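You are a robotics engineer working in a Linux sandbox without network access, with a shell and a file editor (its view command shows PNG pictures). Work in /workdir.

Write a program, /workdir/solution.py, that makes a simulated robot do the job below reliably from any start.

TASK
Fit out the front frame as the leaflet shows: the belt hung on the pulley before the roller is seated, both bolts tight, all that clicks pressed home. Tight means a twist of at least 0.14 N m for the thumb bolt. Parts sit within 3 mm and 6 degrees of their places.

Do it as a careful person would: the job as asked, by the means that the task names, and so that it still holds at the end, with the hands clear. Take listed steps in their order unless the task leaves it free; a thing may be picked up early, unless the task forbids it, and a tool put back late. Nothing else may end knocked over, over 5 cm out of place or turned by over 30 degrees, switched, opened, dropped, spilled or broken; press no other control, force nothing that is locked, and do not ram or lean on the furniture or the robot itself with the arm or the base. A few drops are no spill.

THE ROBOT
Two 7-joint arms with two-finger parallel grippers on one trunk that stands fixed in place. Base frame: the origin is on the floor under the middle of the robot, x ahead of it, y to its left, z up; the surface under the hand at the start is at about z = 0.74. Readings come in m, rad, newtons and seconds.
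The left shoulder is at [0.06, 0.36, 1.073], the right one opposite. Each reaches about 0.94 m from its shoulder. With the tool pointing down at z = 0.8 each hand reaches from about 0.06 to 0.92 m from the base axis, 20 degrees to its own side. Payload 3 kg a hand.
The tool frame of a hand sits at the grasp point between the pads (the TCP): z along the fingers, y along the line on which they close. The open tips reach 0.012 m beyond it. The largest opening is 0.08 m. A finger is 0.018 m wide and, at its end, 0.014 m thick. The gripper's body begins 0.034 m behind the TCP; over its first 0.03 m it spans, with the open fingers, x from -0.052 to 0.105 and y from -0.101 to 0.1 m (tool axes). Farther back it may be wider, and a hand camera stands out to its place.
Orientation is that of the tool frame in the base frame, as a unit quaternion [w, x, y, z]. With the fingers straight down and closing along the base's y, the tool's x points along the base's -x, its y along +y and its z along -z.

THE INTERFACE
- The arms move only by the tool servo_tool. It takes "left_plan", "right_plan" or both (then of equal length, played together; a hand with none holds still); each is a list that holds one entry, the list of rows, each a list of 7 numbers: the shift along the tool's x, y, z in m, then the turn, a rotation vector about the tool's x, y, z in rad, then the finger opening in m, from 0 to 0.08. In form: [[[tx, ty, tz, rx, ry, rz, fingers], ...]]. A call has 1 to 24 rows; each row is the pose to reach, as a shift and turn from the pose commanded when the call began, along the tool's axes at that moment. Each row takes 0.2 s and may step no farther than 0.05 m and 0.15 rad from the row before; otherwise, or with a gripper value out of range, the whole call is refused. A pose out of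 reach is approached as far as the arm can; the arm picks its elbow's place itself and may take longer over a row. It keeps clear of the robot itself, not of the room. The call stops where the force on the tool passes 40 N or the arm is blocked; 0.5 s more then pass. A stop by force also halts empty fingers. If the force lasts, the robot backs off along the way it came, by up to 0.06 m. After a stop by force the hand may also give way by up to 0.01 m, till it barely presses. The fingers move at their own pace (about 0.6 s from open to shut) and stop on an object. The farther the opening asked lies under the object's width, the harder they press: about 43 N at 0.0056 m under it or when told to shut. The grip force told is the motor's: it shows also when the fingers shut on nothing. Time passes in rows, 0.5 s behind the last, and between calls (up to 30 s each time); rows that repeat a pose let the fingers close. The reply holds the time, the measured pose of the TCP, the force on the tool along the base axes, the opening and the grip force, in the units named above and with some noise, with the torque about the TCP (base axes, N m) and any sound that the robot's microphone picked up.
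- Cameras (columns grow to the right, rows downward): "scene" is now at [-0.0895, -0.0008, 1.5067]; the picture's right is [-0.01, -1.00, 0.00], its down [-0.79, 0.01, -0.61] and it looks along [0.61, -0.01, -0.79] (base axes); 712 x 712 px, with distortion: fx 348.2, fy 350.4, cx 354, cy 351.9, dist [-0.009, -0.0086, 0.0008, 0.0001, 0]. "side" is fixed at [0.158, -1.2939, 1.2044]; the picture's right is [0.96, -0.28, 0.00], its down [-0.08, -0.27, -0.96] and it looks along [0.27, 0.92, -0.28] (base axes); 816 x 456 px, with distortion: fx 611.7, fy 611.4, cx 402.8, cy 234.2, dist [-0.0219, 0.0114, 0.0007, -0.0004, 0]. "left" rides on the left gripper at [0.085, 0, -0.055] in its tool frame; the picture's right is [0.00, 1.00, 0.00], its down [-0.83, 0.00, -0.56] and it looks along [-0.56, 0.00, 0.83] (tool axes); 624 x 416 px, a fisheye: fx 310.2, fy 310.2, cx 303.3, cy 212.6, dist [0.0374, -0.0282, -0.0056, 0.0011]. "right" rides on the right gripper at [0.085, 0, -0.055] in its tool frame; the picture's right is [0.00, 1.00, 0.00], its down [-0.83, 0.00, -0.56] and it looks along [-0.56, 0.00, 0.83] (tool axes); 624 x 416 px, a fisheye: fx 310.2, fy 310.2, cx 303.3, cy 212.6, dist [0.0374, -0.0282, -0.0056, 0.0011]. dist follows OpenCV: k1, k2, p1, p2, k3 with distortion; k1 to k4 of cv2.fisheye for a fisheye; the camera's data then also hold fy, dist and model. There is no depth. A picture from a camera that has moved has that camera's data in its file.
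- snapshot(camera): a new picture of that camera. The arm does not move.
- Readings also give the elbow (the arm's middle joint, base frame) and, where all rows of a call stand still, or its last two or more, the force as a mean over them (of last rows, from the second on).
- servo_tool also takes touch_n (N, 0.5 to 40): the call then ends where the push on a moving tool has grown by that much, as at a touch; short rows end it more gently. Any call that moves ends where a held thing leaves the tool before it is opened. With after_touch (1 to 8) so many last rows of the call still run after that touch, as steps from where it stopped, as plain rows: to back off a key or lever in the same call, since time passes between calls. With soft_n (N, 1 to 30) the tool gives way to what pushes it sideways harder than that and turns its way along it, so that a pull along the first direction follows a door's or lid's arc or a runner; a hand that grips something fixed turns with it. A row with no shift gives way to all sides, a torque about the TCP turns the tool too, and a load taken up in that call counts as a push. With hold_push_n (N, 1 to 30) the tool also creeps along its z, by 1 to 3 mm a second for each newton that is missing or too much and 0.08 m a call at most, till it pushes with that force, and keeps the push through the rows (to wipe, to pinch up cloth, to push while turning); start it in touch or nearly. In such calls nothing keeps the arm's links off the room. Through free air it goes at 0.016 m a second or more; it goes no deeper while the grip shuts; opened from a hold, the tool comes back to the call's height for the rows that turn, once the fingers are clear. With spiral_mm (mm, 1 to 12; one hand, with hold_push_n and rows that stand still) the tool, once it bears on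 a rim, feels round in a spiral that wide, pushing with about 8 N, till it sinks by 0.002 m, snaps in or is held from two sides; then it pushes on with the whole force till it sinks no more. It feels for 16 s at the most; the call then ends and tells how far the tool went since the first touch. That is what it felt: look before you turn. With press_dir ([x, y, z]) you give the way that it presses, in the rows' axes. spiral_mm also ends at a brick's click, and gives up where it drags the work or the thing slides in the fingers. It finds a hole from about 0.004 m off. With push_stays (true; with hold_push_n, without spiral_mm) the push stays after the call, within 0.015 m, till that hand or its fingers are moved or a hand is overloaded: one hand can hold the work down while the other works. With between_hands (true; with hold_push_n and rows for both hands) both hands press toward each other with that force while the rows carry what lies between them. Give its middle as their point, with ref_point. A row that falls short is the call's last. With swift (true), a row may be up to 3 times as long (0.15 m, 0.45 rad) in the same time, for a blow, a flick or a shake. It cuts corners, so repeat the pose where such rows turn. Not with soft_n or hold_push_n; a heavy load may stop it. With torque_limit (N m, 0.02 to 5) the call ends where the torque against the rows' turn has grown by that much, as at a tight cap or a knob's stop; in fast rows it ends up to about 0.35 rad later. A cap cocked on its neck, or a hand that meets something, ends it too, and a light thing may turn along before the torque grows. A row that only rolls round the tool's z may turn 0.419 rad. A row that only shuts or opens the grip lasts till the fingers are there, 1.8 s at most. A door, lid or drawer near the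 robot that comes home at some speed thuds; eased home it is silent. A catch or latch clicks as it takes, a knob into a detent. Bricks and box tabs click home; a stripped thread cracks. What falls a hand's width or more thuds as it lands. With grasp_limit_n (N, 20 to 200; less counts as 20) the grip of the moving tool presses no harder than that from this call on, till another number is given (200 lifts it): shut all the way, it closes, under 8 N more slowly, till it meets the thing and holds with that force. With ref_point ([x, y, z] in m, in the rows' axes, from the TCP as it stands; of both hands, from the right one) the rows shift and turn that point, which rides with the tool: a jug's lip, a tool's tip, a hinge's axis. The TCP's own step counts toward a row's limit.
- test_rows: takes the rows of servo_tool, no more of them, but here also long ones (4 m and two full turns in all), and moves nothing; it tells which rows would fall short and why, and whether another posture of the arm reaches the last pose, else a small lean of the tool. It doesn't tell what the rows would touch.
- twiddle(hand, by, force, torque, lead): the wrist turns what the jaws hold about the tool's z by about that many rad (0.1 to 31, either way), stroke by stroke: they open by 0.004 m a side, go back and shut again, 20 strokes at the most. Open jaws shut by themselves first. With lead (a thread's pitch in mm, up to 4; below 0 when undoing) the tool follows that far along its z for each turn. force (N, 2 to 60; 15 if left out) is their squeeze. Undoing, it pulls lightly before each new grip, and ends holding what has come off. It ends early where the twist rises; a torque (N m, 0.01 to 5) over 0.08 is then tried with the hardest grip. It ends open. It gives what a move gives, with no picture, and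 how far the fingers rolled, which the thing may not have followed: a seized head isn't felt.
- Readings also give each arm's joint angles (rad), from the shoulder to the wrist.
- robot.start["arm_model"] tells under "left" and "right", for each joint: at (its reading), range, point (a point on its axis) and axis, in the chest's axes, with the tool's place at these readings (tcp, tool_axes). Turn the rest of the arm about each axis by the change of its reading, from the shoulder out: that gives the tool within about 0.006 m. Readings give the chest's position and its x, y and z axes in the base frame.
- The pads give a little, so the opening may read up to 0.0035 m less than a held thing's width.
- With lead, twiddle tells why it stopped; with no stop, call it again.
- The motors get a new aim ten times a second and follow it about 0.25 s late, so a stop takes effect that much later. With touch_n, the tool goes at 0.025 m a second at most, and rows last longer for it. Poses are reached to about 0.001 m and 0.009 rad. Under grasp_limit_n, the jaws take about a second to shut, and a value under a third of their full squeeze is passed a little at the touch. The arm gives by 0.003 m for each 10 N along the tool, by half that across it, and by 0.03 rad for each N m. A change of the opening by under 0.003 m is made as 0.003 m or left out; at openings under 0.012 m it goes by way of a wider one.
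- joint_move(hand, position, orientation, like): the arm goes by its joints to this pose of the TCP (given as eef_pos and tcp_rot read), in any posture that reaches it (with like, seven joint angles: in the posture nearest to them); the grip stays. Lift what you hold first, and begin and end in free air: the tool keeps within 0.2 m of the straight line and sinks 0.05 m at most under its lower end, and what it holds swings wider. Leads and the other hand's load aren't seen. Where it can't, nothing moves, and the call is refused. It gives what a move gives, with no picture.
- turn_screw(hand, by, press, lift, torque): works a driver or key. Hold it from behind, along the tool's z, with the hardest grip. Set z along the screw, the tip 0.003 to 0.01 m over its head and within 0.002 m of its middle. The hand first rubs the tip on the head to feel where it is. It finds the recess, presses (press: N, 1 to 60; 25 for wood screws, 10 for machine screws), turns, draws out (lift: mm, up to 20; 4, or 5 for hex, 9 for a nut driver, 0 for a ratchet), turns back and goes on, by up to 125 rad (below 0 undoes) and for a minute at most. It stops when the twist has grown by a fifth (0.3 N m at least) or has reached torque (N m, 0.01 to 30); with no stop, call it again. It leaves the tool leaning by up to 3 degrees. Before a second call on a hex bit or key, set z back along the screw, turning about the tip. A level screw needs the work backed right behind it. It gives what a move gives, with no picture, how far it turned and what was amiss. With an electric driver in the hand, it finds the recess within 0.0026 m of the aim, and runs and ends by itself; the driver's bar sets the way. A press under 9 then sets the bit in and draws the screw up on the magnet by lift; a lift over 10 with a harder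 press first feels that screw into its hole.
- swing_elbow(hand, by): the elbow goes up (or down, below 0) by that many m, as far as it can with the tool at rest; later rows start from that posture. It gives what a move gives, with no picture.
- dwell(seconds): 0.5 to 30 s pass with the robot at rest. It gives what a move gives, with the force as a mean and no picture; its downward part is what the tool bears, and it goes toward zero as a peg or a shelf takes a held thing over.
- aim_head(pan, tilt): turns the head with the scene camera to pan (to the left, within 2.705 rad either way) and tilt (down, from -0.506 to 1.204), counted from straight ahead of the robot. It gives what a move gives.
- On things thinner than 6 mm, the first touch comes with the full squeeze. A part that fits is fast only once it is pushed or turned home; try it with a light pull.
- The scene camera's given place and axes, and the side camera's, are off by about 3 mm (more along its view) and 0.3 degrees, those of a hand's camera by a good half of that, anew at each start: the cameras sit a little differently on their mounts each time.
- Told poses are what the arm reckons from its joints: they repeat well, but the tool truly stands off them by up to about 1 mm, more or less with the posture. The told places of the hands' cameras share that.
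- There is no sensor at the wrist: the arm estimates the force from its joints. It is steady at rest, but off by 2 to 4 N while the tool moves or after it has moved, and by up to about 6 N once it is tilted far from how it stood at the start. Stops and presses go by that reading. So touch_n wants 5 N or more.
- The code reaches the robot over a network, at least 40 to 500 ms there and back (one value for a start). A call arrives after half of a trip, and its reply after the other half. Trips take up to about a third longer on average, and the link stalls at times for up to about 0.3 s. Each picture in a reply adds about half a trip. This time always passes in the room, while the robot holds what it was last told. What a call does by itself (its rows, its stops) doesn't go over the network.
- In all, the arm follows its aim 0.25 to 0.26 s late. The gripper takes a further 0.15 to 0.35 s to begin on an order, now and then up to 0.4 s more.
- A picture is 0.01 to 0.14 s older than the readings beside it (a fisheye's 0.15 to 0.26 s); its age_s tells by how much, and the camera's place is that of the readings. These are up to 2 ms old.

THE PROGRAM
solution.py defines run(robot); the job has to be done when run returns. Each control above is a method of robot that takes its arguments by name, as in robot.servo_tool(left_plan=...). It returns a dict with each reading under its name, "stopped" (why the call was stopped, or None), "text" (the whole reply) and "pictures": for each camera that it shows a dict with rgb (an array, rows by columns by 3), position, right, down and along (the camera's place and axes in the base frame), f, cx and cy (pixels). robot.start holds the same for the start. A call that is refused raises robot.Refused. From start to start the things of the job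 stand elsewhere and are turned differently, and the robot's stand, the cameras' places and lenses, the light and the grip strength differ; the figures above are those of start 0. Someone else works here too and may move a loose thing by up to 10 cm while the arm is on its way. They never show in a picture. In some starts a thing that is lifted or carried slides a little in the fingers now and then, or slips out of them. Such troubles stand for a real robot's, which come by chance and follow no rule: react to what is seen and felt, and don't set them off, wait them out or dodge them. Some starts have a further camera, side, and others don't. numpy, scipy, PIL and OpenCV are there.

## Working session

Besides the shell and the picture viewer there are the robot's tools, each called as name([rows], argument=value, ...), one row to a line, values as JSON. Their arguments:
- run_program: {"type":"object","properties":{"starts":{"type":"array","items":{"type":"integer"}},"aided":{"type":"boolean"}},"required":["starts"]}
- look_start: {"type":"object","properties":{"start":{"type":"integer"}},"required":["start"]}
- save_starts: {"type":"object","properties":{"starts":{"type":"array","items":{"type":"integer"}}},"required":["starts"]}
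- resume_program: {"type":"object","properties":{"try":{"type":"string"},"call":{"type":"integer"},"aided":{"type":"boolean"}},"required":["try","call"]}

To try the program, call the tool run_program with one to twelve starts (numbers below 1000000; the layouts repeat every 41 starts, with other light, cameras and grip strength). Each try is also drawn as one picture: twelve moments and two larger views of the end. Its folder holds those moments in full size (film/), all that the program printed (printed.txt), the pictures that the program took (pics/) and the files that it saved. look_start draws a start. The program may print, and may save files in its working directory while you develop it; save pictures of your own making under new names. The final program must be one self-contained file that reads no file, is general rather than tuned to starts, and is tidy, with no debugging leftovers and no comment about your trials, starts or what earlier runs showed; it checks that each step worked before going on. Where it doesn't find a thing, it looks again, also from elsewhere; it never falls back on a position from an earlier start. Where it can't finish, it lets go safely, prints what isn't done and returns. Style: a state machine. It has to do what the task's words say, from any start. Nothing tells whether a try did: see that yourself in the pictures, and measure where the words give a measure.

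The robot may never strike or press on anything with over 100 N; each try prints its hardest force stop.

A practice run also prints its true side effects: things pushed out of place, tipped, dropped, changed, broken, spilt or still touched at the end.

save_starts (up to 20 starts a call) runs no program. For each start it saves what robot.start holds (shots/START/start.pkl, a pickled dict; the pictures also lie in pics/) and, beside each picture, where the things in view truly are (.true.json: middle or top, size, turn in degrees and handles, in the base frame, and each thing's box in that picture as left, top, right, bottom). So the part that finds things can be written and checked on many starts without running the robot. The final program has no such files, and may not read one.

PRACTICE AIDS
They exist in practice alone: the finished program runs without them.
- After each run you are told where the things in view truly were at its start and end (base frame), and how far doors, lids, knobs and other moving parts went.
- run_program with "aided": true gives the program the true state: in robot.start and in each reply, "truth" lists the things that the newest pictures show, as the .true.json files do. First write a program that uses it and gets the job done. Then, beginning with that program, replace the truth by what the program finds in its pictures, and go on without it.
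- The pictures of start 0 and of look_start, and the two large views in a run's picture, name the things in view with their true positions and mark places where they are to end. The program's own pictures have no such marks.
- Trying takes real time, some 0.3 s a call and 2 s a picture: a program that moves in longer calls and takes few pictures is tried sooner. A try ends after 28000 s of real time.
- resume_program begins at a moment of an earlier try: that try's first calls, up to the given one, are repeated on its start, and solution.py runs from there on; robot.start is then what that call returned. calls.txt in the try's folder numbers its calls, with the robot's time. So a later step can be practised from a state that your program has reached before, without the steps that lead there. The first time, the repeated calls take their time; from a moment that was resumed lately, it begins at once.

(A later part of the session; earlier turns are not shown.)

```bash
cd /workdir/dev; cat src/50_plan.py
```

```text
# ------------------------------------------------------------------ choosing grasps

HOVER, LIFT, MOST_LEAN = 70 * MM, 25 * MM, 56 * DEG
OVER_ROLLER_END = tool_pose((0, -170 * MM, HOVER), 90 * DEG)
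LEANS = np.array([0, -10, 10, -20, 20, -30, 28, -40, 35, -48, 42]) * DEG
SLIDES = np.array([-25, 25, -50, 50, -75, 75]) * MM
SKEWS = grid(ticks(45, 9), (0, -10, 10, -20, 20, -27, 27)) * DEG      # about the vertical and about the tool's x


@dataclass
class Access:
    """How a hand gets to a pose from above: the poses on the way back up, and how far the fingers are open."""
    cost: float = np.inf
    way: list = None
    opening: float = 0


@dataclass
class Transfer:
    """How a hand takes a piece and where it leaves it. The hold is the tool's pose in the piece's axes."""
    cost: float = np.inf
    hand: Hand = None
    piece: Piece = None
    hold: np.ndarray = None
    width: float = 0
    pick: Access = None
    goal: np.ndarray = None
    put: Access = None
    aside: bool = False

    @property
    def load(self):
        """Points of the piece in the tool's axes."""
        return apply(inverse(self.hold), self.piece.kind.shape.skin)


@cache
def holds(kind):
    """The ways to hold a kind of part, as cost, hold and width, the handiest first."""
    found = []
    for (rank, grip), lean, back, high in itertools.product(enumerate(kind.grips), LEANS, (0, 5 * MM), (0, 1)):
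        spare = grip.band[1] - grip.band[0] - 8 - 5 * abs(np.sin(lean))
        if (back and not lean) or (high and spare < 4) or ((lean or high) and kind in (ROLLER, BOLT)):
            continue
        height = (grip.band[0] + high * spare + 9 * (np.cos(lean) + abs(np.sin(lean)))) * MM
        hold = tool_pose((-np.sign(lean) * back, 0, height), 0, lean) @ pose(-3 * MM * Z)
        found.append((2 * rank + abs(lean) / (14 * DEG) + 400 * back + 4 * high,
                      pose(grip.balance * MM * Y, (grip.turn or 0) * DEG * Z) @ hold, grip.width * MM))
    return sorted(found, key=itemgetter(0))


def effort(hand, tool):
    """The cost of a pose for the arm alone."""
    strain = max(hand.strain(tool), hand.strain(shifted(tool, max(0.13 - tool[2, 3], 0) * Z)))
    turn = abs(hand.posture(tool)[-1] - hand.posture(hand.aim)[-1])
    failures = sum(distance_between(tool, T) < 40 * MM and angle_between(tool, T) < 16 * DEG for T in hand.failed_at)
    if strain > 1 or failures > 1 or tool[2, 2] > -np.cos(MOST_LEAN):
        return np.inf
    return 10 * max(strain - 0.8, 0) + 0.3 * turn + 4 * failures


def way_up(hand, tool, opening, bodies, target=None):
    """The access to one pose. To get a target out from under something, the hand may first draw back or slide level."""
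    best = Access()
    if room([tool], opening, bodies) < 1.2 * MM or not arm_fits(hand, tool, bodies):
        return best
    ahead = unit(tool[:3, 0] * (1, 1, 0))
    for first in [0 * Z, -25 * MM * tool[:3, 2], *np.outer(SLIDES, ahead)] if target else [0 * Z]:
        count = round(np.linalg.norm(first) / (12.5 * MM))
        cost = count and 2 + count / 2
        if cost >= best.cost:
            break
        leg = [2 * MM * Z + share * first for share in np.linspace(0, 1, 1 + count) if count]
        shifts = leg + [first + height * MM * Z for height in (6, 14, 24, 36, 50, 70, 95, 130)]
        poses, above = [shifted(tool, shift) for shift in shifts], shifted(tool, first + HOVER * Z)
        gap = room(poses, opening, bodies)
        if target and gap > 1.5 * MM:
            points = apply(target.pose, target.shape.skin[::3])
            points = points[points[:, 2] > target.top - 8 * MM]
            gap = min(gap, gaps(points + np.array(shifts)[:, None], bodies, 5 * MM).min() + 2 * MM,
                      2 * room([tool, *poses[:-4]], opening, [target]))
            cost += 4 * hidden(apply(above, hand.lens[:3, 3]), points, bodies).mean() ** 2
        cost += max(6 - gap / MM, 0)
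        if gap > 1.5 * MM and cost < best.cost:
            best = Access(cost, [tool, *poses[:len(leg):2], above], opening)
    return best


def best_access(hand, tools, openings, bodies, target=None, limit=np.inf):
    """The cheapest access to any of some poses, with the first of the openings that there is room for."""
    best = Access()
    options = [(effort(hand, tool) + 2 * rank, tool, opening) for tool in tools for rank, opening in enumerate(openings)]
    for cost, tool, opening in sorted(options, key=itemgetter(0)):
        if cost >= min(best.cost, limit):
            break
        access = way_up(hand, tool, opening, bodies, target)
        access.cost += cost
        best = min(best, access, key=attrgetter("cost"))
    return best


def put_access(hand, kind, tools, openings, bodies, limit=np.inf):
    """The cheapest access for setting a part down. It begins where the part is just clear of its seat."""
    access = best_access(hand, tools, np.minimum(openings, FULL_OPENING), bodies, limit=limit)
    if access.way:
        access.way[-1] = shifted(access.way[0], (kind.rim - kind.let_go + 12) * MM * Z)
    return access


def plan_transfer(hands, piece, goal, bodies):
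    """The cheapest way to bring a piece to a goal in one go."""
    best, kind = Transfer(), piece.kind
    for (cost, hold, width), hand in itertools.product(holds(kind), hands):
        pick = best_access(hand, [piece.pose @ turn @ hold for turn in kind.turns], [width + 12 * MM, width + 6 * MM],
                           bodies, Body(kind.shape, piece.pose), best.cost - cost)
        if cost + pick.cost < best.cost:
            put = put_access(hand, kind, [goal @ turn @ hold for turn in kind.turns], [width + 7 * MM, width + 4 * MM],
                             bodies, best.cost - cost - pick.cost)
            if cost + pick.cost + put.cost < best.cost:
                best = Transfer(cost + pick.cost + put.cost, hand, piece, hold, width, pick, put.way[0] @ inverse(hold), put)
    return best


def belt_way(goal, hold):
    """The tool's poses from where the belt is on the pulley back to where it is clear of the roller's end."""
    tool = goal @ hold
    return [shifted(turned(tool, -row[3] * DEG * Z, tool[:3, 3]), row[:3] * MM) for row in BELT_WAY[::-1] - BELT_WAY[-1]]


def plan_belt(hands, piece, roller, bodies):
    """A way to take the belt by its wall, slanting, so that a quarter turn stands it up in front of the pulley."""
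    hold = tool_pose((48.2 * MM, 0, 14.5 * MM), 90 * DEG, -45 * DEG) @ pose(-3 * MM * Z)
    tools = [piece.pose @ roll @ turn @ hold for roll in BELT.rolls for turn in BELT.turns]
    goal, best = shifted(roller @ BELT_ON_PULLEY, BELT_WAY[-1, :3] * MM), Transfer()
    put = Access(0, belt_way(goal, hold), 9 * MM)
    for hand in (hand for hand in hands if hand.strain(goal @ hold) < 1):
        pick = best_access(hand, [tool for tool in tools if tool[2, 2] < -0.5], [20 * MM], bodies, Body(BELT.shape, piece.pose))
        best = min(best, Transfer(pick.cost, hand, piece, hold, 3 * MM, pick, goal, put), key=attrgetter("cost"))
    return best


def on_table(points, margin):
    return TABLE.distance(points * (1, 1, 0) + TABLE.centre * Z) < -margin


def headroom(spots, bodies, most):
    """How far places on the floor are from what is tall enough to be in the way of a hand's body."""
    return gaps(spots + 70 * MM * Z, [body for body in bodies if body.top > 45 * MM], most)


def free_spots(body, bodies):
    """Places on the table with room for a part and for a hand around it, the better and nearer ones first."""
    spots = FLOOR[::4, ::4].reshape(-1, 3)
    spots = spots[(spots[:, 2] == 0) & on_table(spots, body.shape.radius + 45 * MM)]
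    spots = spots[gaps(spots + 10 * MM * Z, [b for b in bodies if b.shape is not TABLE], 0.2) > body.shape.radius + 25 * MM]
    return spots[np.argsort(0.3 * np.linalg.norm(spots - body.centre, axis=1) - headroom(spots, bodies, 0.12))]


def clears_table(tools, opening):
    """Which of these poses keep the hand off the table, with a lean that the wrist can take."""
    fingers, rest = (apply_each(tools, shape.corners)[..., 2].min(1) for shape in gripper(round(opening / MM)))
    return (fingers > 2 * MM) & (rest > 5 * MM) & (tools[:, 2, 2] < -np.cos(MOST_LEAN))


@cache
def rests(kind):
    """Poses over the origin to leave a part in, with their costs: on a face or nearly, and best of all upright."""
    found = []
    for axis, quarters, slant in itertools.product((X, Y), (0, 1, -1, 2), ticks(0 if kind.stands else 15, 5)):
        body = Body(kind.shape, pose(turn=(90 * quarters + slant) * DEG * axis))
        found.append((20 * abs(quarters) + abs(slant) / 4, shifted(body.pose, -body.foot)))
    return sorted(found, key=itemgetter(0))


@cache
def pinches(kind):
    """All ways to hold a part by two opposite faces, as width, holds and costs. The costs count how it could be left."""
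    found, offsets = [], grid(ticks(12, 3), 0, np.arange(-36, 7, 3)) * MM
    for solid, yaw in itertools.product(kind.shape.painted.solids, (0, 90) if kind.ways_round else (0,)):
        skin, holds, costs = solid.skin(1.5 * MM), [], []
        for lean in np.arange(0, 360, 5) * DEG:
            middle = tool_pose(kind.shape.painted.centre, yaw * DEG, lean)
            points = apply(inverse(middle), skin)
            face = points[points[:, 1] > points[:, 1].max() - 0.05 * MM]
            for offset in offsets if 5 * MM < face[0, 1] < 39 * MM else ():
                pressed = face[(np.abs(face - offset)[:, ::2] < 8.5 * MM).all(1)]
                length = np.linalg.norm(np.ptp(pressed, axis=0)) / MM if len(pressed) else 0
                if length > 5:
                    holds.append(middle @ pose(offset - 3 * MM * Z))
                    costs.append(max(14 - length, 0) / 1.5 + np.linalg.norm(offset) / (15 * MM))
        if holds:
            holds, width = np.array(holds), 2 * face[0, 1]
            leaving = np.min([np.where(clears_table(rest @ holds, width), cost, np.inf) for cost, rest in rests(kind)], 0)
            found.append((width, holds, costs + leaving))
    return found


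def plan_rest(transfer, body, bodies):
    """The transfer carried on to a free stand or a free spot on the table, where it leaves the piece as upright as it can."""
    hand, kind, hold = transfer.hand, transfer.piece.kind, transfer.hold
    for _, rest in rests(kind):
        if not clears_table((rest @ hold)[None], transfer.width):
            continue
        if kind.stands and tilt_of(rest) < 1 * DEG:
            stands = sorted(kind.stands, key=lambda stand: distance_between(stand, body.pose))
            choices = [[stand @ turn for turn in kind.turns] for stand in stands if fits(kind, stand, bodies)]
        else:
            choices = [[pose(spot, yaw * DEG * Z) @ rest for yaw in range(0, 360, 30)] for spot in free_spots(body, bodies)[:40:5]]
        for goals in choices:
            put = put_access(hand, kind, [goal @ hold for goal in goals], [transfer.width + 12 * MM], bodies)
            if put.way:
                return replace(transfer, goal=put.way[0] @ inverse(hold), put=put, aside=True)
    return Transfer()


def loose_grasps(kind, place, bodies):
    """Grasps of a part that there seems to be room for, as cost, tool pose, hold, width and the opening needed,
    the cheapest first. They may be askew, since the closing fingers draw the part straight."""
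    options = []
    for (width, holds, costs), turn, roll in itertools.product(pinches(kind), kind.turns, kind.rolls[::3]):
        pads = place @ turn @ roll @ holds @ pose(3 * MM * Z)
        able = np.flatnonzero((pads[:, 2, 2] < -0.5) & (np.abs(pads[:, 2, 1]) < 0.6) & (costs < np.inf))
        for yaw, tip in SKEWS[(SKEWS[:, 0] == 0) | (not kind.spins(place))] if len(able) else ():
            tools = pads.copy()
            tools[:, :3, :3] = pose(turn=yaw * Z)[:3, :3] @ pads[:, :3, :3]
            tools, wide = tools[able] @ pose(turn=tip * X) @ pose(-3 * MM * Z), width + (16 * abs(yaw) + 8 * abs(tip)) * MM
            cost = costs[able] + 3 * (1 + tools[:, 2, 2]) + abs(yaw) / (7 * DEG) + abs(tip) / (3 * DEG)
            options += itertools.compress(zip(cost, tools, holds[able], *np.full((len(able), 2), (width, wide)).T),
                                          clears_table(tools, wide + 6 * MM))
    for batch in itertools.batched(sorted(options, key=itemgetter(0)), 500):
        tools, free = np.array([option[1] for option in batch]), np.ones(len(batch), bool)
        for shape, gap in zip(gripper(round(min(option[4] for option in batch) / MM) + 6)[::-1], (4.5 * MM, 1.5 * MM)):
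            for every in 37, 5:
                if free.any():
                    free[free] = gaps(apply_each(tools[free], shape.skin[::every]), bodies, 5 * MM).min(1) > gap
        yield from itertools.compress(batch, free)


def plan_aside(hands, piece, bodies):
    """A way to bring a piece that has fallen over or is hard to get at to where it stands free and more upright."""
    body, found = Body(piece.kind.shape, piece.pose), []
    for cost, tool, hold, width, wide in itertools.islice(loose_grasps(piece.kind, piece.pose, bodies), 400):
        if len(found) > 40 or any(cost >= transfer.cost for transfer in found):
            break
        openings = [w for w in np.minimum(wide + np.array([12, 6]) * MM, FULL_OPENING) if room([tool], w, [body]) > 1 * MM]
        if room([hold], width + 2 * MM, [Body(body.shape, ORIGIN)]) > 0.2 * MM:
            hand = min(hands, key=lambda hand: effort(hand, tool))
            pick = best_access(hand, [tool], openings, bodies, body)
            found += [Transfer(cost + pick.cost, hand, piece, hold, width, pick)] if pick.way else []
    plans = (plan_rest(transfer, body, bodies) for transfer in sorted(found, key=attrgetter("cost")))
    return next((transfer for transfer in plans if transfer.hand), Transfer())


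def in_line(roller, place):
    """Whether the roller is off a place only along its own length."""
    return np.linalg.norm((roller - place)[[0, 2], 3]) < 5 * MM and angle_between(roller, place) < 3 * DEG


def plan_step(hands, bench, piece, seat):
    """The next transfer on a piece's way to its seat: straight there if that can be done, or else to a better
    place first. Where the roller is in the way, it is slid along its cradle, and back again for the belt."""
    def plan_among(bodies):
        direct = plan_transfer(hands, piece, shifted(seat, piece.kind.let_go * MM * Z), bodies)
        return direct if direct.hand else plan_aside(hands, piece, bodies)

    def slide_to(place):
        return replace(plan_transfer(hands, roller, place, bench.bodies(roller)), aside=True)

    roller, cradle = bench.first(ROLLER), ROLLER.stands[0]
    if piece.kind is BELT:
        if distance_between(roller.pose, cradle) > 3 * MM:
            return slide_to(cradle)
        return plan_belt(hands, piece, roller.pose, bench.bodies(piece))
    best, away = plan_among(bench.bodies(piece)), shifted(cradle, -np.sign(piece.pose[1, 3]) * ROLLER_PLAY * Y)
    if best.aside and best.cost < 12 or best.hand and not best.aside or piece is roller or not in_line(roller.pose, cradle):
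        return best
    eased = plan_among([*bench.bodies(piece, roller), Body(ROLLER.shape, away)])
    return slide_to(away) if eased.cost < best.cost - 3 else best


def press_access(hand, point, bodies):
    """The cheapest access that sets the tips of the shut fingers on a point."""
    for lean in LEANS:
        tools = [tool_pose(point, yaw, lean) @ at_mm(-9 * np.sign(lean), 0, -12) for yaw in np.arange(0, 360, 15) * DEG]
        access = best_access(hand, tools, [0], bodies)
        if access.way:
            return access
    raise Hindered("no room to press it home")
```

```bash
cd /workdir/dev; cat src/60_job.py; cat harness.py build.py
```

```text
# ------------------------------------------------------------------ the job

ATTEMPTS, REPLANS = 20, 25      # for each step; for each transfer
HEAD_AIMS = [(0, 0.9), (0, 0.7), (0.3, 0.8), (-0.3, 0.8)]
BOLT_TORQUE, BOLT_SWEEP, BOLT_STROKES = 0.25, 84 * DEG, (24, 44)    # N m; one stroke; the fewest and the most


class State(Enum):
    ORIENT = auto()
    SEARCH = auto()
    EXAMINE = auto()
    CHOOSE = auto()
    APPROACH = auto()
    GRASP = auto()
    SLIDE = auto()
    CARRY = auto()
    LOWER = auto()
    HANG = auto()
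    TIGHTEN = auto()
    RELEASE = auto()
    INSPECT = auto()
    PRESS = auto()
    ADVANCE = auto()
    RECOVER = auto()
    FINISH = auto()
    END = auto()


class Job:
    """The state machine. Each state is a method that returns the next state."""

    def __init__(self, robot):
        self.robot, self.readings = robot, dict(robot.start)
        self.bench, self.hands, self.transfer = Bench(), [], Transfer()
        self.steps, self.attempts = list(STEPS), 0
        self.hunt = self.lead = None
        self.holding = self.tight = False

    def run(self, state=State.ORIENT):
        while state is not State.END:
            mark(self, state)  #DBG
            try:
                state = getattr(self, state.name.lower())()
            except (Hindered, self.robot.Refused) as trouble:
                print(f"{self.kind.name}, {state.name.lower()}: {trouble}")
                state = State.END if state is State.FINISH else State.RECOVER

    @property
    def kind(self):
        return self.steps[0][0]

    @property
    def seat(self):
        return hanging_belt(self.bench.first(ROLLER).pose) if self.kind is BELT else self.steps[0][1]

    @property
    def hand(self):
        return self.transfer.hand

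    @property
    def piece(self):
        return self.transfer.piece

    @property
    def held(self):
        """The piece in the fingers."""
        return Body(self.piece.kind.shape, self.hand.pose @ inverse(self.transfer.hold))

    def clear_for(self, hand):
        for other in self.hands:
            other.back_out()
            if other is not hand and distance_between(other.aim, other.rest) > 30 * MM:
                other.move(*route(other, other.aim, other.rest, self.bench.bodies()))

    def travel(self, hand, end):
        """Bring a hand to a pose, the other one out of its way first."""
        self.clear_for(hand)
        load = [self.transfer.load] if self.holding else []
        hand.move(*route(hand, hand.aim, end, self.bench.bodies(), load), pace=CARRY if load else FAST)

    def look_from(self, options):
        """A view from the first of some hands and tool poses that can be got to."""
        bodies = self.bench.bodies()
        for hand, tool in options:
            if room([tool], FULL_OPENING, bodies) > 10 * MM and arm_fits(hand, tool, bodies):
                self.clear_for(hand)
                if hand.reaches(route(hand, hand.aim, tool, bodies)):
                    hand.opening = FULL_OPENING
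                    self.travel(hand, tool)
                    return self.bench.look(hand)
        raise Hindered("nowhere to look from")

    def look_at_piece(self, tool):
        """Match the piece in a view from a tool pose; the roller is looked at from over its end."""
        hand, piece = self.hand, self.piece
        hand.opening = FULL_OPENING
        self.travel(hand, piece.pose @ OVER_ROLLER_END if piece.kind is ROLLER else tool)
        view = self.bench.look(hand)
        match = locate(piece.kind, piece.pose, [view], self.bench.bodies(piece), 5 * MM)
        note("  seen", p6(inverse(piece.pose) @ match.pose), match.score, match.share)  #DBG
        self.bench.review(view, piece)
        return match

    def within_reach(self, transfer):
        """Whether the arm can make the whole transfer. If not, the end that is to blame is ruled out."""
        hand, pick, put, bodies = transfer.hand, transfer.pick.way, transfer.put.way, self.bench.bodies(transfer.piece)
        self.clear_for(hand)
        there, over = route(hand, hand.aim, pick[-1], bodies), route(hand, pick[-1], put[-1], bodies, [transfer.load])
        if hand.reaches([*there, pick[0], *over, put[0]]):
            return True
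        hand.failed_at += 2 * [pick[0] if hand.reaches([put[-1], put[0]]) else put[0]]
        return False

    def tool_at(self, goal):
        """The tool pose at which the piece, held as it is, stands at a goal, with the least turn."""
        tools = [goal @ turn @ self.transfer.hold for turn in self.piece.kind.turns]
        return min(tools, key=lambda tool: angle_between(tool, self.hand.aim))

    def doubt(self, piece):
        """Have a close look at how a piece lies."""
        self.lead = piece, apply(piece.pose, piece.kind.shape.centre)
        self.bench.lose(piece)
        return State.EXAMINE

    # -------------------------------------------------------------- states

    def orient(self):
        """Move the hands out of the head camera's sight, and find the frame and the leaflet with it."""
        self.hands = [Hand(self.robot, side, self.readings, pose(TABLE_HEIGHT * Z)) for side in SIDES]
        for hand in self.hands:
            hand.move(shifted(hand.aim, max(hand.rest[2, 3] - hand.aim[2, 3], 0) * Z), hand.rest)
            hand.easy_joints = hand.joints
        for pan, tilt in HEAD_AIMS:
            view = View(self.robot.snapshot(camera="scene")["pictures"]["scene"])
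            camera = Camera(find_frame(view), spread_of((3, 3, 5), 0.3))
            camera.register(view, [])
            note("  frame", p6(camera.bench), view.frame_score)  #DBG
            if view.frame_score > NO_MATCH:
                for hand in self.hands:
                    hand.expect(camera.bench)
                leaflet = nudge(LEAFLET, find_leaflet(view), [view], self.bench.bodies(), 42 * MM, 12 * DEG)
                self.bench.fixtures.append(Body(LEAFLET_STAND, leaflet))
                note("  leaflet", p6(leaflet))  #DBG
                return State.SEARCH
            self.robot.aim_head(pan=pan, tilt=tilt)
        return State.FINISH

    def search(self):
        """Look for the missing pieces from one more place."""
        self.hunt = self.hunt or Hunt(self.bench)
        if self.hunt.over:
            self.hunt = None
            return State.CHOOSE
        self.hunt.take(self.look_from(lookouts(self.hands, self.hunt.spots, self.hunt.worth, self.bench.bodies())))
        self.lead = self.hunt.next_lead()
        return State.EXAMINE if self.lead else State.SEARCH

    def examine(self):
        """Look at a place from all round, and find how the piece lies there if it does."""
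        (piece, point), views, bodies = self.lead, [], self.bench.bodies()
        for _ in range(3):
            views.append(self.look_from(close_ups(self.hands, point, piece.kind.shape.radius, views, bodies)))
        match = locate_fallen(piece.kind, point, views, bodies, piece.last, piece.fell)
        note("  examined", piece.kind.name, p6(match.pose), "centre", (apply(match.pose, piece.kind.shape.centre) / MM).round(), "tilt", tilt_of(match.pose) / DEG, match.score, match.share)  #DBG
        if match.score > WEAK_MATCH:
            self.bench.lay(piece, match.pose)
        return State.SEARCH

    def choose(self):
        """Plan the next transfer that the step needs."""
        self.attempts, self.transfer = self.attempts + 1, Transfer()
        if self.attempts > ATTEMPTS:
            return State.FINISH
        pieces = [p for p in self.bench.pieces if p.kind is self.kind and p.pose is not None and not p.fitted]
        if not pieces or any(not p.sought or p.kind is ROLLER for p in self.bench.missing):
            return State.SEARCH
        piece = min(pieces, key=lambda p: distance_between(p.pose, self.seat))
        for _ in range(REPLANS):
            transfer = plan_step(self.hands, self.bench, piece, self.seat)
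            if not transfer.hand:
                break
            if self.within_reach(transfer):
                self.transfer = transfer
                return State.APPROACH
        print(f"{self.kind.name}: no way to take it")
        self.attempts += 3
        self.clear_for(None)
        for hand in self.hands:
            hand.relax()
        return self.doubt(piece)

    def approach(self):
        """Go over the piece and see that it still lies as planned."""
        piece, pick = self.piece, self.transfer.pick
        match = self.look_at_piece(pick.way[-1])
        if match.absent:
            self.bench.lose(piece)
        elif match.share > 0.3:
            pick.way = [match.pose @ inverse(piece.pose) @ tool for tool in pick.way]
            self.bench.lay(piece, match.pose)
        if not all(p.sought for p in self.bench.missing):
            return State.SEARCH
        return State.GRASP if room(pick.way, pick.opening, self.bench.bodies(piece)) > 0.8 * MM else State.CHOOSE

    def grasp(self):
        """Come down round the piece and close on it."""
        hand, piece, transfer = self.hand, self.piece, self.transfer
        way, hand.opening = transfer.pick.way, transfer.pick.opening
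        if piece.kind is ROLLER:
            self.travel(hand, way[-1])
        self.bench.lose(piece)
        hand.failed_at.append(way[0])
        if hand.enter(way, 5 * MM):
            raise Hindered("the hand met something on its way down")
        hand.set_fingers(transfer.width - 3 * MM if piece.kind.soft else 0)
        if not hand.grips(transfer.width) or (hand.width > transfer.width + 3 * MM and not transfer.aside):
            raise Hindered(f"the fingers closed to {hand.width / MM:.0f} mm")
        hand.failed_at.pop()
        self.holding = True
        hand.way_out = [*way[:-1], shifted(way[-1], (LIFT - HOVER) * Z)]
        return State.SLIDE if piece.kind is ROLLER and in_line(piece.last, transfer.goal) else State.CARRY

    def slide(self):
        """Move the roller along its own length, just off what it rests on."""
        hand, tool = self.hand, self.tool_at(self.transfer.goal)
        hand.move(shifted(hand.aim, 4 * MM * Z), shifted(tool, 4 * MM * Z), tool, pace=5 * MM)
        hand.way_out = [shifted(tool, HOVER * Z)]
        return State.RELEASE

    def carry(self):
        """Bring the piece near its goal, and see how it sits in the fingers."""
        hand, kind, transfer = self.hand, self.piece.kind, self.transfer
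        self.travel(hand, transfer.put.way[-1])
        if not hand.grips(transfer.width):
            raise Hindered("it has left the fingers")
        if kind is not ROLLER:
            view = self.bench.look(hand, [self.held])
            transfer.hold = inverse(locate_held(kind, self.held.pose, hand.pose, view, self.bench.bodies()).pose) @ hand.pose
        tool, planned = self.tool_at(transfer.goal), transfer.put.way[0]
        if not transfer.aside and (angle_between(tool, planned) > 8 * DEG
                                   or room([tool], hand.width, self.bench.bodies()) < -1.5 * MM):
            raise Hindered("it has slid too far in the fingers")
        return State.HANG if kind is BELT and not transfer.aside else State.LOWER

    def lower(self):
        """Lower the piece till it touches, feel round for its seat if it bears on the rim, and push it in."""
        hand, kind, transfer = self.hand, self.piece.kind, self.transfer
        tool, dropped_in = self.tool_at(transfer.goal), kind.let_go and not transfer.aside
        hand.clicked = False
        hand.move(shifted(tool, (hand.aim - tool)[2, 3] * Z - 6 * MM * Z), pace=SLOW)
        hand.way_out = [shifted(tool, 50 * MM * Z)]
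        touched = hand.feel(shifted(tool, 0 if dropped_in else -4 * MM * Z))
        note("  high", (hand.pose[2, 3] - tool[2, 3]) / MM)  #DBG
        if transfer.aside and kind is not BOLT:
            return State.RELEASE
        if touched and hand.pose[2, 3] - tool[2, 3] > min(kind.rim - 3.5, 9.5) * MM:
            if not hand.feel_round() or np.linalg.norm((hand.pose - tool)[:2, 3]) > 7 * MM:
                raise Hindered("it does not sink into its seat")
            note("  high", (hand.pose[2, 3] - tool[2, 3]) / MM)  #DBG
        if not kind.stands:
            hand.push_down(14 if kind is MODULE else FIRM_PUSH)
            note("  high", (hand.pose[2, 3] - tool[2, 3]) / MM)  #DBG
        return State.TIGHTEN if kind is BOLT and not transfer.aside else State.RELEASE

    def hang(self):
        """Thread the belt onto the pulley."""
        hand = self.hand
        if hand.enter(belt_way(self.transfer.goal, self.transfer.hold), 3 * MM):
            raise Hindered("it caught on its way")
        clear = shifted(hand.aim, (0, -14 * MM, 3 * MM))
        hand.way_out = [hand.aim, clear, clear @ pose(-60 * MM * Z)]
        return State.RELEASE

    def tighten(self):
        """Turn the bolt in short strokes, which keep the fingers off the roller, until its twist stops them."""
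        hand, stops, fewest = self.hand, 0, BOLT_STROKES[0] * self.holding
        head = apply(self.held.pose if self.holding else self.seat, BOLT.shape.high * Z)
        middle = min((tool_pose(np.r_[head[:2], self.seat[2, 3] + 40 * MM], side * 90 * DEG) for side in SIDES),
                     key=hand.strain)
        end = middle @ pose(turn=BOLT_SWEEP / 2 * Z)
        if self.holding:
            hand.move(shifted(end, (hand.pose - end)[2, 3] * Z), pace=SLOW)
        else:
            self.travel(hand, shifted(end, 40 * MM * Z))
        hand.set_fingers(self.transfer.width + 7 * MM)
        self.holding, hand.way_out = False, [shifted(middle, 50 * MM * Z)]
        self.bench.lay(self.piece, self.seat)
        for count in range(BOLT_STROKES[1]):
            stops += hand.stroke(middle, BOLT_SWEEP, BOLT_TORQUE) and count >= fewest
            self.tight = stops == 4
            if self.tight:
                break
        note("  strokes", count + 1, "stops", stops)  #DBG
        hand.way_out = [shifted(hand.aim, 50 * MM * Z)]
        return State.RELEASE

    def release(self):
        hand, piece, transfer = self.hand, self.piece, self.transfer
        hand.set_fingers(transfer.put.opening + max(hand.width - transfer.width, 0) * self.holding)
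        self.holding = False
        self.bench.lay(piece, transfer.goal if transfer.aside else self.seat)
        hand.back_out()
        if piece.kind in (BELT, ROLLER):
            return State.INSPECT
        return self.doubt(piece) if transfer.aside else State.ADVANCE if hand.clicked and piece.kind.clicks else State.PRESS

    def inspect(self):
        """See that the belt or the roller has stayed where it was put."""
        piece = self.piece
        match = self.look_at_piece(self.hand.aim)
        if match.absent:
            return self.doubt(piece)
        astray = distance_between(match.pose, piece.pose) > (0.7 * MM if piece.kind is ROLLER else 9 * MM)
        self.bench.lay(piece, match.pose)
        return State.CHOOSE if astray or self.transfer.aside else State.ADVANCE

    def press(self):
        """Press the piece home with the shut fingers; how deep they get tells whether it is seated."""
        hand, kind, top = self.hand, self.kind, apply(self.seat, self.kind.shape.high * Z)
        tool = press_access(hand, top, self.bench.bodies(self.piece)).way[0]
        hand.opening = 0
        self.travel(hand, shifted(tool, (kind.rim + 4) * MM * Z))
        hand.way_out = [shifted(tool, 40 * MM * Z)]
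        touched = hand.feel(shifted(tool, -5 * MM * Z))
        note("  top", (hand.pose[2, 3] - tool[2, 3]) / MM)  #DBG
        for newtons in (FIRM_PUSH, HARD_PUSH) if touched and kind is not BOLT else ():
            hand.push_down(newtons)
            if hand.clicked or not kind.clicks:
                break
        proud = hand.pose[2, 3] - tool[2, 3]
        note("  top", proud / MM)  #DBG
        hand.back_out()
        if kind is BOLT and touched and proud < 10 * MM and not (self.tight and proud < 2 * MM):
            self.attempts += 4
            return State.TIGHTEN if self.attempts <= ATTEMPTS else State.FINISH
        if hand.clicked if kind.clicks else abs(proud) < 2.5 * MM:
            return State.ADVANCE
        print(f"{kind.name}: not home")
        return self.doubt(self.piece)

    def advance(self):
        self.piece.fitted = True
        if len(self.steps) == 1:
            return State.FINISH
        self.steps, self.attempts = self.steps[1:], 0
        for hand in self.hands:
            hand.failed_at = []
        return State.CHOOSE

    def recover(self):
        """Set down what is still in the fingers, so as to take it anew; or else open them and start the step again."""
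        hand, transfer = self.hand, self.transfer
        self.attempts += 1
        if self.attempts > ATTEMPTS + 2 or not self.bench.found:
            return State.FINISH
        if self.holding and hand.grips(transfer.width):
            rest = plan_rest(transfer, self.held, self.bench.bodies())
            self.transfer = rest if rest.hand else transfer
            hand.failed_at += 2 * [self.transfer.put.way[0]] * transfer.aside
            return State.CARRY
        if self.holding:
            self.piece.last, self.piece.fell, self.holding = self.held.pose, True, False
        if hand and self.piece.pose is None:
            hand.set_fingers(transfer.pick.opening)
        return State.CHOOSE

    def finish(self):
        """Say what is left, set down what is held, and take the hands clear."""
        left = [piece.kind.name for piece in self.bench.pieces if not piece.fitted]
        print("Not done: " + ", ".join(left) if left else "All parts are fitted.")
        if self.holding:
            self.hand.way_out = [self.hand.aim]
            self.hand.feel(shifted(self.hand.aim, -self.hand.aim[2, 3] * Z), pace=5 * MM)
            self.hand.set_fingers(self.hand.width + 8 * MM)
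        if self.bench.found:
            self.clear_for(None)
        return State.END


def run(robot):
    Job(robot).run()
# ---- development harness (never part of the final file)
import time as _time, pickle as _pickle, base64 as _b64, zlib as _zlib, traceback as _tb, builtins as _bi
_LOG=None; _N=[0]; _JOB=[None]; RESUME=globals().get('RESUME'); SKIP=globals().get('SKIP',()); STOP=globals().get('STOP')
def p6(T): return np.round(np.r_[T[:3,3]/MM,rotvec(T)/DEG],1).tolist()
def note(*a):
    if _LOG: _LOG.write(' '.join(f'{x:.2f}' if isinstance(x,(float,np.floating)) else str(x) for x in a)+'\n'); _LOG.flush()
def print(*a): note('PRINT',*a); _bi.print(f'[{_N[0]}]',*[str(x)[:150] for x in a])
_KNOWN=('clock','left_','right_','chest','head pan','left joints','right joints','stops so far','truth')
class _Robot:
    def __init__(s,r): s.r=r; s.start=r.start; s.Refused=r.Refused
    def __getattr__(s,n):
        def f(**k):
            try: r=getattr(s.r,n)(**k)
            except s.r.Refused as e: note('   REFUSED',n,e); raise
            _N[0]+=1; job=_JOB[0]
            side='left' if 'left_plan' in k else 'right' if 'right_plan' in k else k.get('hand',k.get('camera'))
            h=[h for h in job.hands if h.name==side]; line=f'   #{_N[0]} {n} {side} '+' '.join(f'{a}={len(v[0]) if "plan" in a else v}' for a,v in k.items() if a not in('camera','hand','press_dir')).replace(f'{side}_plan=','rows=')
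            if h and side+'_eef_pos' in r and n!='test_rows':
                line+=f' t={r["clock"]:.0f} p={np.round(apply(h[0].base,r[side+"_eef_pos"])/MM,1).tolist()} F={np.round(r[side+"_wrist_force"]).astype(int).tolist()} w={r[side+"_width"]/MM:.1f} g={r[side+"_finger_force"]:.0f}'
            extra=[l for l in r['text'].split('\n') if l and not l.startswith(_KNOWN)] if n!='snapshot' else []
            extra=' | '.join(extra).replace('the force on the tool changed by as much as was asked','TOUCH').replace("; the commanded pose now lies on the row's line, as far along as the tool got",'')
            note(line,extra[:400])
            if n=='snapshot' and r.get('truth') and job.steps and _CUR[0] not in('SEARCH','ORIENT'):
                for t in r['truth']:
                    if t['name'].split()[-1] in (job.kind.name.split()[-1],)+(('belt','roller') if job.kind in (BELT,ROLLER) else ()):
                        note('      TRUE',t['name'],np.round((np.array(t['centre'])-_ORG[0])/MM,1).tolist(),'yaw',t['yaw'],'tilt',t['tilt'],t['foot_top_z'])
            return r
        return f
_ORG=[np.array([.5,-.015,.74])]
_CONST={id(v):k for k,v in list(globals().items()) if isinstance(v,(Kind,Shape,Paint))}
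_CLS={c.__name__:c for c in list(globals().values()) if isinstance(c,type) and c.__module__==Job.__module__ and not issubclass(c,Enum)}
def _dump(o,memo):
    if id(o) in _CONST: return ('const',_CONST[id(o)])
    if isinstance(o,_Robot): return ('robot',)
    if isinstance(o,State): return ('state',o.name)
    if o is _JOB[0].readings: return ('readings',)
    if type(o).__name__ in _CLS:
        if id(o) in memo: return ('ref',id(o))
        memo.add(id(o)); d=dict(vars(o))
        if isinstance(o,View): d={k:v for k,v in d.items() if k not in('rgb','shades','painted','grain')}
        return ('obj',id(o),type(o).__name__,{k:_dump(v,memo) for k,v in d.items()})
    if isinstance(o,(list,tuple)): return ('seq',isinstance(o,tuple),[_dump(v,memo) for v in o])
    return ('raw',o)
def _load(d,memo,robot,rd):
    t=d[0]
    if t=='const': return globals()[d[1]]
    if t=='robot': return robot
    if t=='state': return State[d[1]]
    if t=='readings': return rd
    if t=='ref': return memo[d[1]]
    if t=='seq': return (tuple if d[1] else list)(_load(v,memo,robot,rd) for v in d[2])
    if t=='obj':
        o=memo[d[1]]=Job(robot) if d[2]=='Job' else Bench() if d[2]=='Bench' else object.__new__(_CLS[d[2]])
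        for k,v in d[3].items():
            if k not in('boxes','top'): o.__dict__[k]=_load(v,memo,robot,rd)
        return o
    return d[1]
_STATES={}; _LOOKS={}; _look0=Bench.look
def _look(self,hand,held=()):
    v=_look0(self,hand,held); job=_JOB[0]
    _LOOKS[_N[0]]=_zlib.compress(_pickle.dumps((v.pose,hand.name,{k:x for k,x in job.readings.items() if k not in('pictures','text')},_dump(job,set()),_CUR[0],_ORG[0])))
    d=p6(v.dbg[1])
    if max(map(abs,d[:3]))>2 or v.frame_score<.5: note('  registered',d,'score',v.frame_score,'points',v.dbg[3])
    return v
Bench.look=_look; _CUR=[None]
class _Stop(BaseException): pass
class _Skip(BaseException): pass
def mark(job,state):
    if state is State.FINISH and len(job.steps)>1 and job.hands and globals().get('GO_ON'): raise _Skip
    if state is State.CHOOSE:
        while job.steps and job.steps[0][0].name.split()[-1] in SKIP: job.steps=job.steps[1:]
        if not job.steps or job.steps[0][0].name.split()[-1]==STOP: raise _Stop
    tf=job.transfer; _CUR[0]=state.name
    note(f'== {state.name} {job.kind.name if job.steps else ""} after #{_N[0]} try {job.attempts} cpu {_time.process_time():.0f} wall {_time.time()-_T0[0]:.0f}',
         *(('|',tf.hand.name,'cost',float(tf.cost),'piece',p6(tf.piece.pose),'hold',p6(tf.hold@DOWN),'open',tf.pick.opening/MM,'way',len(tf.pick.way),'aside' if tf.aside else '') if state is State.APPROACH else ()))
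    _STATES.setdefault(_N[0],_zlib.compress(_pickle.dumps((state.name,_dump(job,set()),_ORG[0]))))
_T0=[0]
def run(robot):
    global _LOG
    _LOG=open('log.txt','w'); _T0[0]=_time.time(); robot=_Robot(robot); state=State.ORIENT
    if RESUME:
        n,blob=min(RESUME,key=lambda e:abs(e[0]-robot.start['clock']))[1:]
        name,d,_ORG[0]=_pickle.loads(_zlib.decompress(_b64.b64decode(blob))); _N[0]=n; state=State[name]
        job=_load(d,{},robot,dict(robot.start))
    else:
        job=Job(robot)
        for t in robot.start.get('truth') or ():
            if 'roller' in t['name']: _ORG[0]=np.array([t['centre'][0]+.187,t['centre'][1],.74])
    _JOB[0]=job
    try:
        if 'experiment' in globals(): experiment(job,state)
        else:
            while True:
                try: job.run(state); break
                except _Skip:
                    print('SKIPPED',job.kind.name); h=job.hand
                    if job.holding: h.set_fingers(h.width+8*MM); job.holding=False
                    for p in job.bench.missing:
                        if p.kind is job.kind: p.fitted=True
                    job.steps,job.attempts,state=job.steps[1:],0,State.CHOOSE
    except _Stop: print('stopped as set')
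    except Exception: note(_tb.format_exc()); _bi.print(_tb.format_exc()[-700:])
    _pickle.dump(_LOOKS,open('looks.pkl','wb')); _pickle.dump(_STATES,open('states.pkl','wb')); _bi.print('calls',_N[0],'clock',job.readings['clock'],'wall',round(_time.time()-_T0[0]),'cpu',round(_time.process_time()))
"""build.py final | [skip=a,b] [stop=kind] [resume=RUN:CALL,...] [extra.py]: concatenate src/*.py into solution.py"""
import glob,sys,pickle,base64
src=''.join(open(f).read() for f in sorted(glob.glob('/workdir/dev/src/*.py')))
args=sys.argv[1:]
if args==['final']: src=''.join(l for l in src.splitlines(True) if '#DBG' not in l)
else:
    src+='\n\n'; extra=''
    for a in args:
        if a.startswith('skip='): src+=f'SKIP={a[5:].split(",")}\n'
        elif a[0].isupper(): src+=a+'\n'
        elif a.startswith('stop='): src+=f'STOP={a[5:]!r}\n'
        elif a.startswith('resume='):
            out=[]
            for e in a[7:].split(','):
                run,n=e.split(':'); d=glob.glob(f'/workdir/runs/{run}*')[0]; n=int(n)
                clock=[float(l.split()[1]) for l in open(d+'/calls.txt') if l.split()[0]==str(n)][0]
                out.append((clock,n,base64.b64encode(pickle.load(open(d+'/states.pkl','rb'))[n]).decode()))
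            src+=f'RESUME={out!r}\n'
        else: extra+='\n\n'+open('/workdir/dev/'+a).read()
    src+=open('/workdir/dev/harness.py').read()+extra
compile(src,'solution.py','exec')
open('/workdir/solution.py','w').write(src); print(len(src.splitlines()),'lines')
```

```bash
cd /workdir/dev; cat lib.py; cat t17.py; cat lg.sh; ls; ls ../runs | tail -30
```

```text
import glob,json,time,pickle,geo,sys
from geo import save,tile
for _f in sorted(glob.glob('/workdir/dev/src/*.py')): exec(compile(open(_f).read(),_f,'exec'))
np.set_printoptions(precision=2,suppress=True,linewidth=170)
def loadview(f):
    v=View(geo.load(f)); v.name=f; return v
def note(*a): print(*[f"{x:.2f}" if isinstance(x,(float,np.floating)) else x for x in a])
def mark(*a): pass
def p6(T): return np.round(np.r_[T[:3,3]/MM,rotvec(T)/DEG],2)
def overlay(v,bodies,k=1,crop=None,gain=1.0,size=None,mask=True,others=()):
    im=v.rgb*gain
    if mask: im=im*(0.6+0.4*v.usable[...,None])+(1-v.usable[...,None])*np.array([40,0,40])
    im=cv2.resize((255*np.clip(im/255,0,1)**0.8).astype(np.uint8),None,fx=k,fy=k,interpolation=cv2.INTER_CUBIC)
    for b in bodies:
        sp=2**round(np.log2(v.pixel_size(b.centre if crop is None else np.array(crop))*6/k/MM))*MM
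        P=apply(b.pose,b.shape.outline(apply(b.back,v.eye),sp)[0]); P=P[~hidden(v.eye,P,[o for o in bodies if o is not b],0.0001)]
        for u in v.project(P):
            cv2.circle(im,tuple(np.round(((u+.5)*k-.5)*16).astype(int).tolist()),9,(255,255,0),-1,cv2.LINE_AA,4)
    if crop is not None:
        u=np.clip((v.project(np.array(crop))*k).astype(int),0,np.array(im.shape[1::-1])); w,h=size or (400,400)
        im=np.pad(im,((h,h),(w,w),(0,0)))[u[1]+h//2:u[1]+h//2+h,u[0]+w//2:u[0]+w//2+w]
    return im[::-1,::-1].copy() if v.fisheye else im.copy()
def shot_truth(s):
    T={}
    for f in glob.glob(f'/workdir/shots/{s%41}/pics/*.true.json'):
        j=json.load(open(f)); j=j if isinstance(j,list) else j['things']
        for t in j: T[(t['name'],round(t['centre'][1],3))]=t
    T=list(T.values()); r=[t for t in T if 'roller' in t['name']][0]['centre']
    return np.array([r[0]+.187,r[1],.74]),T
def survey_views(run):
    lf,out=pickle.load(open(f'/workdir/runs/{run}/survey.pkl','rb'))
    bench=Bench(); bench.fixtures+=[Body(ROLLER.shape,ROLLER.stands[0]),Body(LEAFLET_STAND,lf)]
    views=[]
    for f,(n,vp,hp) in zip(geo.pics(run,'[lr]*')[2:],out):
        v=loadview(f); v.pose=vp; v.blind(gripper(80)[0].solids,hp)
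        table = FLOOR[::2, ::2].reshape(-1, 3) * (1, 1, 0) + 2 * MM * Z
        v.balance(table[v.shows(table, bench.bodies())]); views.append(v)
    sv=loadview(geo.pics(run,'scene')[-1]); Camera(find_frame(sv),spread_of((3,3,5),.3)).register(sv,bench.bodies()[1:])
    oth=bench.bodies()[:-1]; t=time.time()
    a=nudge(LEAFLET,find_leaflet(sv),[sv],oth,42*MM,12*DEG); t1=time.time(); b=nudge(LEAFLET,a,views[:4]+[sv],oth,15*MM,3*DEG)
    print('leaflet',p6(a),p6(b),t1-t,time.time()-t1); bench.fixtures[-1]=Body(LEAFLET_STAND,b)
    return bench,views
def truth_err(s,kind,T):
    o,tr=shot_truth(s); c=[t for t in tr if kind.name.split()[-1] == t['name'].split()[-1]]
    if not c: return None
    t=min(c,key=lambda t:np.linalg.norm((np.array(t['centre'])-o-T[:3,3])[:2]))
    return np.round(np.r_[(T[:3,3]-np.array(t['centre'])+o)[:2]/MM, 0 if kind.ways_round==0 else (rotvec(T)[2]/DEG-t['yaw']-90+90)%180-90],1)
LENS=pose([.085,0,-.055])@pose(turn=-np.arcsin(.559)*Y)@pose(turn=np.pi/2*Z)
def old_survey(run):
    import os
    fn=f'/tmp/old_{run}.pkl'; bench=Bench(); bench.fixtures+=[Body(ROLLER.shape,ROLLER.stands[0])]
    known=pickle.load(open(fn,'rb')) if os.path.exists(fn) else {}
    views=[]
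    for h in ('left','right'):
        cam=Camera(pose([.5,-.015,.74]),spread_of((3,3,1),(.08,.08,.3)),spread_of((1.5,1.5,3),.2))
        for f in geo.pics(run,h)[1:]:
            v=loadview(f); v.blind(gripper(80)[0].solids,v.told@inverse(LENS@cam.mount))
            if f in known: v.pose=known[f]
            else: cam.register(v,bench.bodies()[1:]); known[f]=v.pose
            table = FLOOR[::2, ::2].reshape(-1, 3) * (1, 1, 0) + 2 * MM * Z
            v.balance(table[v.shows(table, bench.bodies())]); views.append(v)
    pickle.dump(known,open(fn,'wb'))
    return bench,views
def crops(body,views,others,n=6,size=300,lines=True,gain=1.2):
    vs=sorted([v for v in views if v.shows(apply(body.pose,body.shape.skin[::9]),others).mean()>.7],key=lambda v:v.pixel_size(body.centre))[:n]
    return [overlay(v,[body] if lines else [],min(8,size*v.pixel_size(body.centre)/body.shape.radius/2.5),body.centre,gain,(size,size)) for v in vs]
def topmap(bodies,c,half=.13,res=.001,extra=()):
    st=ticks(half,res)[::-1]; P=grid(st,st,0)+np.r_[c[:2],0]; eye=np.r_[c[:2],20.]
    d=np.min([b.hit(eye,unit(P-eye)) for b in bodies],0); h=(20-d*np.abs(unit(P-eye)[:,2])).reshape(len(st),-1)
    im=cv2.applyColorMap(np.clip(h/.1*255+30,0,255).astype(np.uint8),cv2.COLORMAP_VIRIDIS)[...,::-1].copy()
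    for pts,col in extra:
        for p in pts: cv2.circle(im,(round((c[1]+half-p[1])/res),round((c[0]+half-p[0])/res)),0,col,-1)
    return im

import zlib,os,functools
_h=open('/workdir/dev/harness.py').read()
exec(_h[_h.index('_CONST='):_h.index('_STATES=')])
class _Robot: start={}; Refused=KeyError
def rundir(run): return sorted(glob.glob(f'/workdir/runs/{run}*'),key=len)[0]
def picture_of(run,n):
    d=rundir(run); snaps=[int(l.split()[0]) for l in open(d+'/calls.txt') if 'snapshot' in l]
    fs=sorted([f for f in glob.glob(d+'/pics/*.png') if not os.path.basename(f).startswith('000_')],key=lambda f:int(os.path.basename(f).split('_')[0]))
    return fs[snaps.index(n)-len(snaps)]
@functools.cache
def looks(run): return pickle.load(open(rundir(run)+'/looks.pkl','rb'))
def look_list(run): return [(n,pickle.loads(zlib.decompress(b))[4]) for n,b in looks(run).items()]
def job_at(run,n):
    st=pickle.load(open(rundir(run)+'/states.pkl','rb')); name,d,org=pickle.loads(zlib.decompress(st[max(k for k in st if k<=n)]))
    rd={}; job=_load(d,{},_Robot(),rd)
    for h in job.hands:
        x,y,z,w=Rotation.from_matrix(h.told_aim[:3,:3]).as_quat(); rd.update({h.name+'_eef_pos':h.told_aim[:3,3],h.name+'_tcp_rot':[w,x,y,z],h.name+'_width':h.opening})
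    return job
def moment(run,n):
    vp,name,rd,d,state,org=pickle.loads(zlib.decompress(looks(run)[n])); job=_load(d,{},_Robot(),rd); job.state=state; job.org=org
    h=[h for h in job.hands if h.name==name][0]; v=loadview(picture_of(run,n)); v.pose=vp; v.blind(gripper(round(h.width/MM))[0].solids,h.pose)
    table = FLOOR[::2, ::2].reshape(-1, 3) * (1, 1, 0) + 2 * MM * Z
    v.balance(table[v.shows(table, job.bench.bodies())]); v.hand=h
    return job,v
def true_pose(job,kind,near):
    c=[t for t in job.readings.get('truth') or () if t['name'].split()[-1]==kind.name.split()[-1]]
    if c:
        t=min(c,key=lambda t:np.linalg.norm(np.array(t['centre'])-job.org-near[:3,3])); return (np.array(t['centre'])-job.org),t['yaw'],t['tilt']
from lib import *
hold = tool_pose((48.2 * MM, 0, 14.5 * MM), 90 * DEG, -45 * DEG) @ pose(-3 * MM * Z)
R=ROLLER.stands[0]; goal=shifted(R@BELT_ON_PULLEY,BELT_WAY[-1,:3]*MM); way=belt_way(goal,hold)[::-1]
clear = shifted(way[-1], (0, -14 * MM, 3 * MM))
def rep(way,w):
  f,r=gripper(w)
  for A,B in zip(way,way[1:]):
    P=[blend(A,B,s) for s in np.linspace(0,1,8)]
    g=lambda pts,b: gaps(apply_each(P,pts),[b],.03).min()/MM
    fs=np.concatenate([s.skin(.001) for s in f.solids])
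    print(p6(B)[:3].round(1),'finger/frame %.1f finger/roller %.1f body/frame %.1f body/roller %.1f ring/roller %.1f'%(g(fs,Body(FRAME,ORIGIN)),g(fs,Body(ROLLER.shape,R)),g(r.skin,Body(FRAME,ORIGIN)),g(r.skin,Body(ROLLER.shape,R)),g(apply(inverse(hold),BELT.shape.solids[0].skin(.001)),Body(ROLLER.shape,R))))
rep(way,3); print(); rep([way[-1],clear,clear@pose(-.06*Z)],9)
#!/bin/bash
# lg.sh RUN [from] [to]: brief log;  with range: full log of those calls
f=$(ls -d /workdir/runs/$1* | head -1)/log.txt
if [ -z "$2" ]; then grep -E "APPROACH|held|seen|strokes|^  bolt|top |high |heard|PRINT|review|REFUSED|out of reach|left the|Error" $f | sed 's/servo_tool //; s/stopped in row//; s/ after / /; s/cpu [0-9]* wall [0-9]* //; s/, /,/g; s/-0\.0\b/0/g; s/\.0\b//g' | cut -c1-170 | awk '/^  (high|top|seen|strokes|bolt)/{printf "%s;",$0;next}{printf "\n%s",$0}'; echo
else awk -v a=$2 -v b=$3 '{if(match($0,/^   #[0-9]+/)) n=substr($0,5,RLENGTH-4)+0; if(n>=a&&n<=b) print}' $f | sed 's/servo_tool //; s/stopped in row//; s/, /,/g; s/cpu [0-9]* wall [0-9]*//' | cut -c1-${4:-230}; fi
a.py
base0.py
build.py
exp1.py
exp2.py
exp3.py
exp4.py
exp5.py
exp6.py
exp7.py
exp_head.py
ff.pkl
ff2.pkl
ff2.py
ff3.pkl
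ff3.py
fitframe.py
fp.py
geo.py
hard.pkl
hard.py
harness.py
lg.sh
lib.py
lib0.py
old_geometry.py
old_hand.py
old_plan.py
old_push.py
sh.py
src
src_v2
stats.py
sub.py
t1.py
t10.py
t11.py
t12.py
t13.py
t14.py
t15.py
t16.py
t17.py
t2.py
t3.py
t4.py
t5.py
t6.py
t7.py
t8.py
t9.py
007_start1
008_start1
009_start1
010_start18
010_start2
010_start3
010_start4
011_start1
011_start4
012_start1
012_start18
012_start4
013_start18
014_start18
015_start18
016_start18
017_start1
017_start2
018_start10
018_start11
018_start12
018_start13
018_start14
018_start16
018_start3
018_start5
018_start6
018_start7
018_start8
018_start9
```

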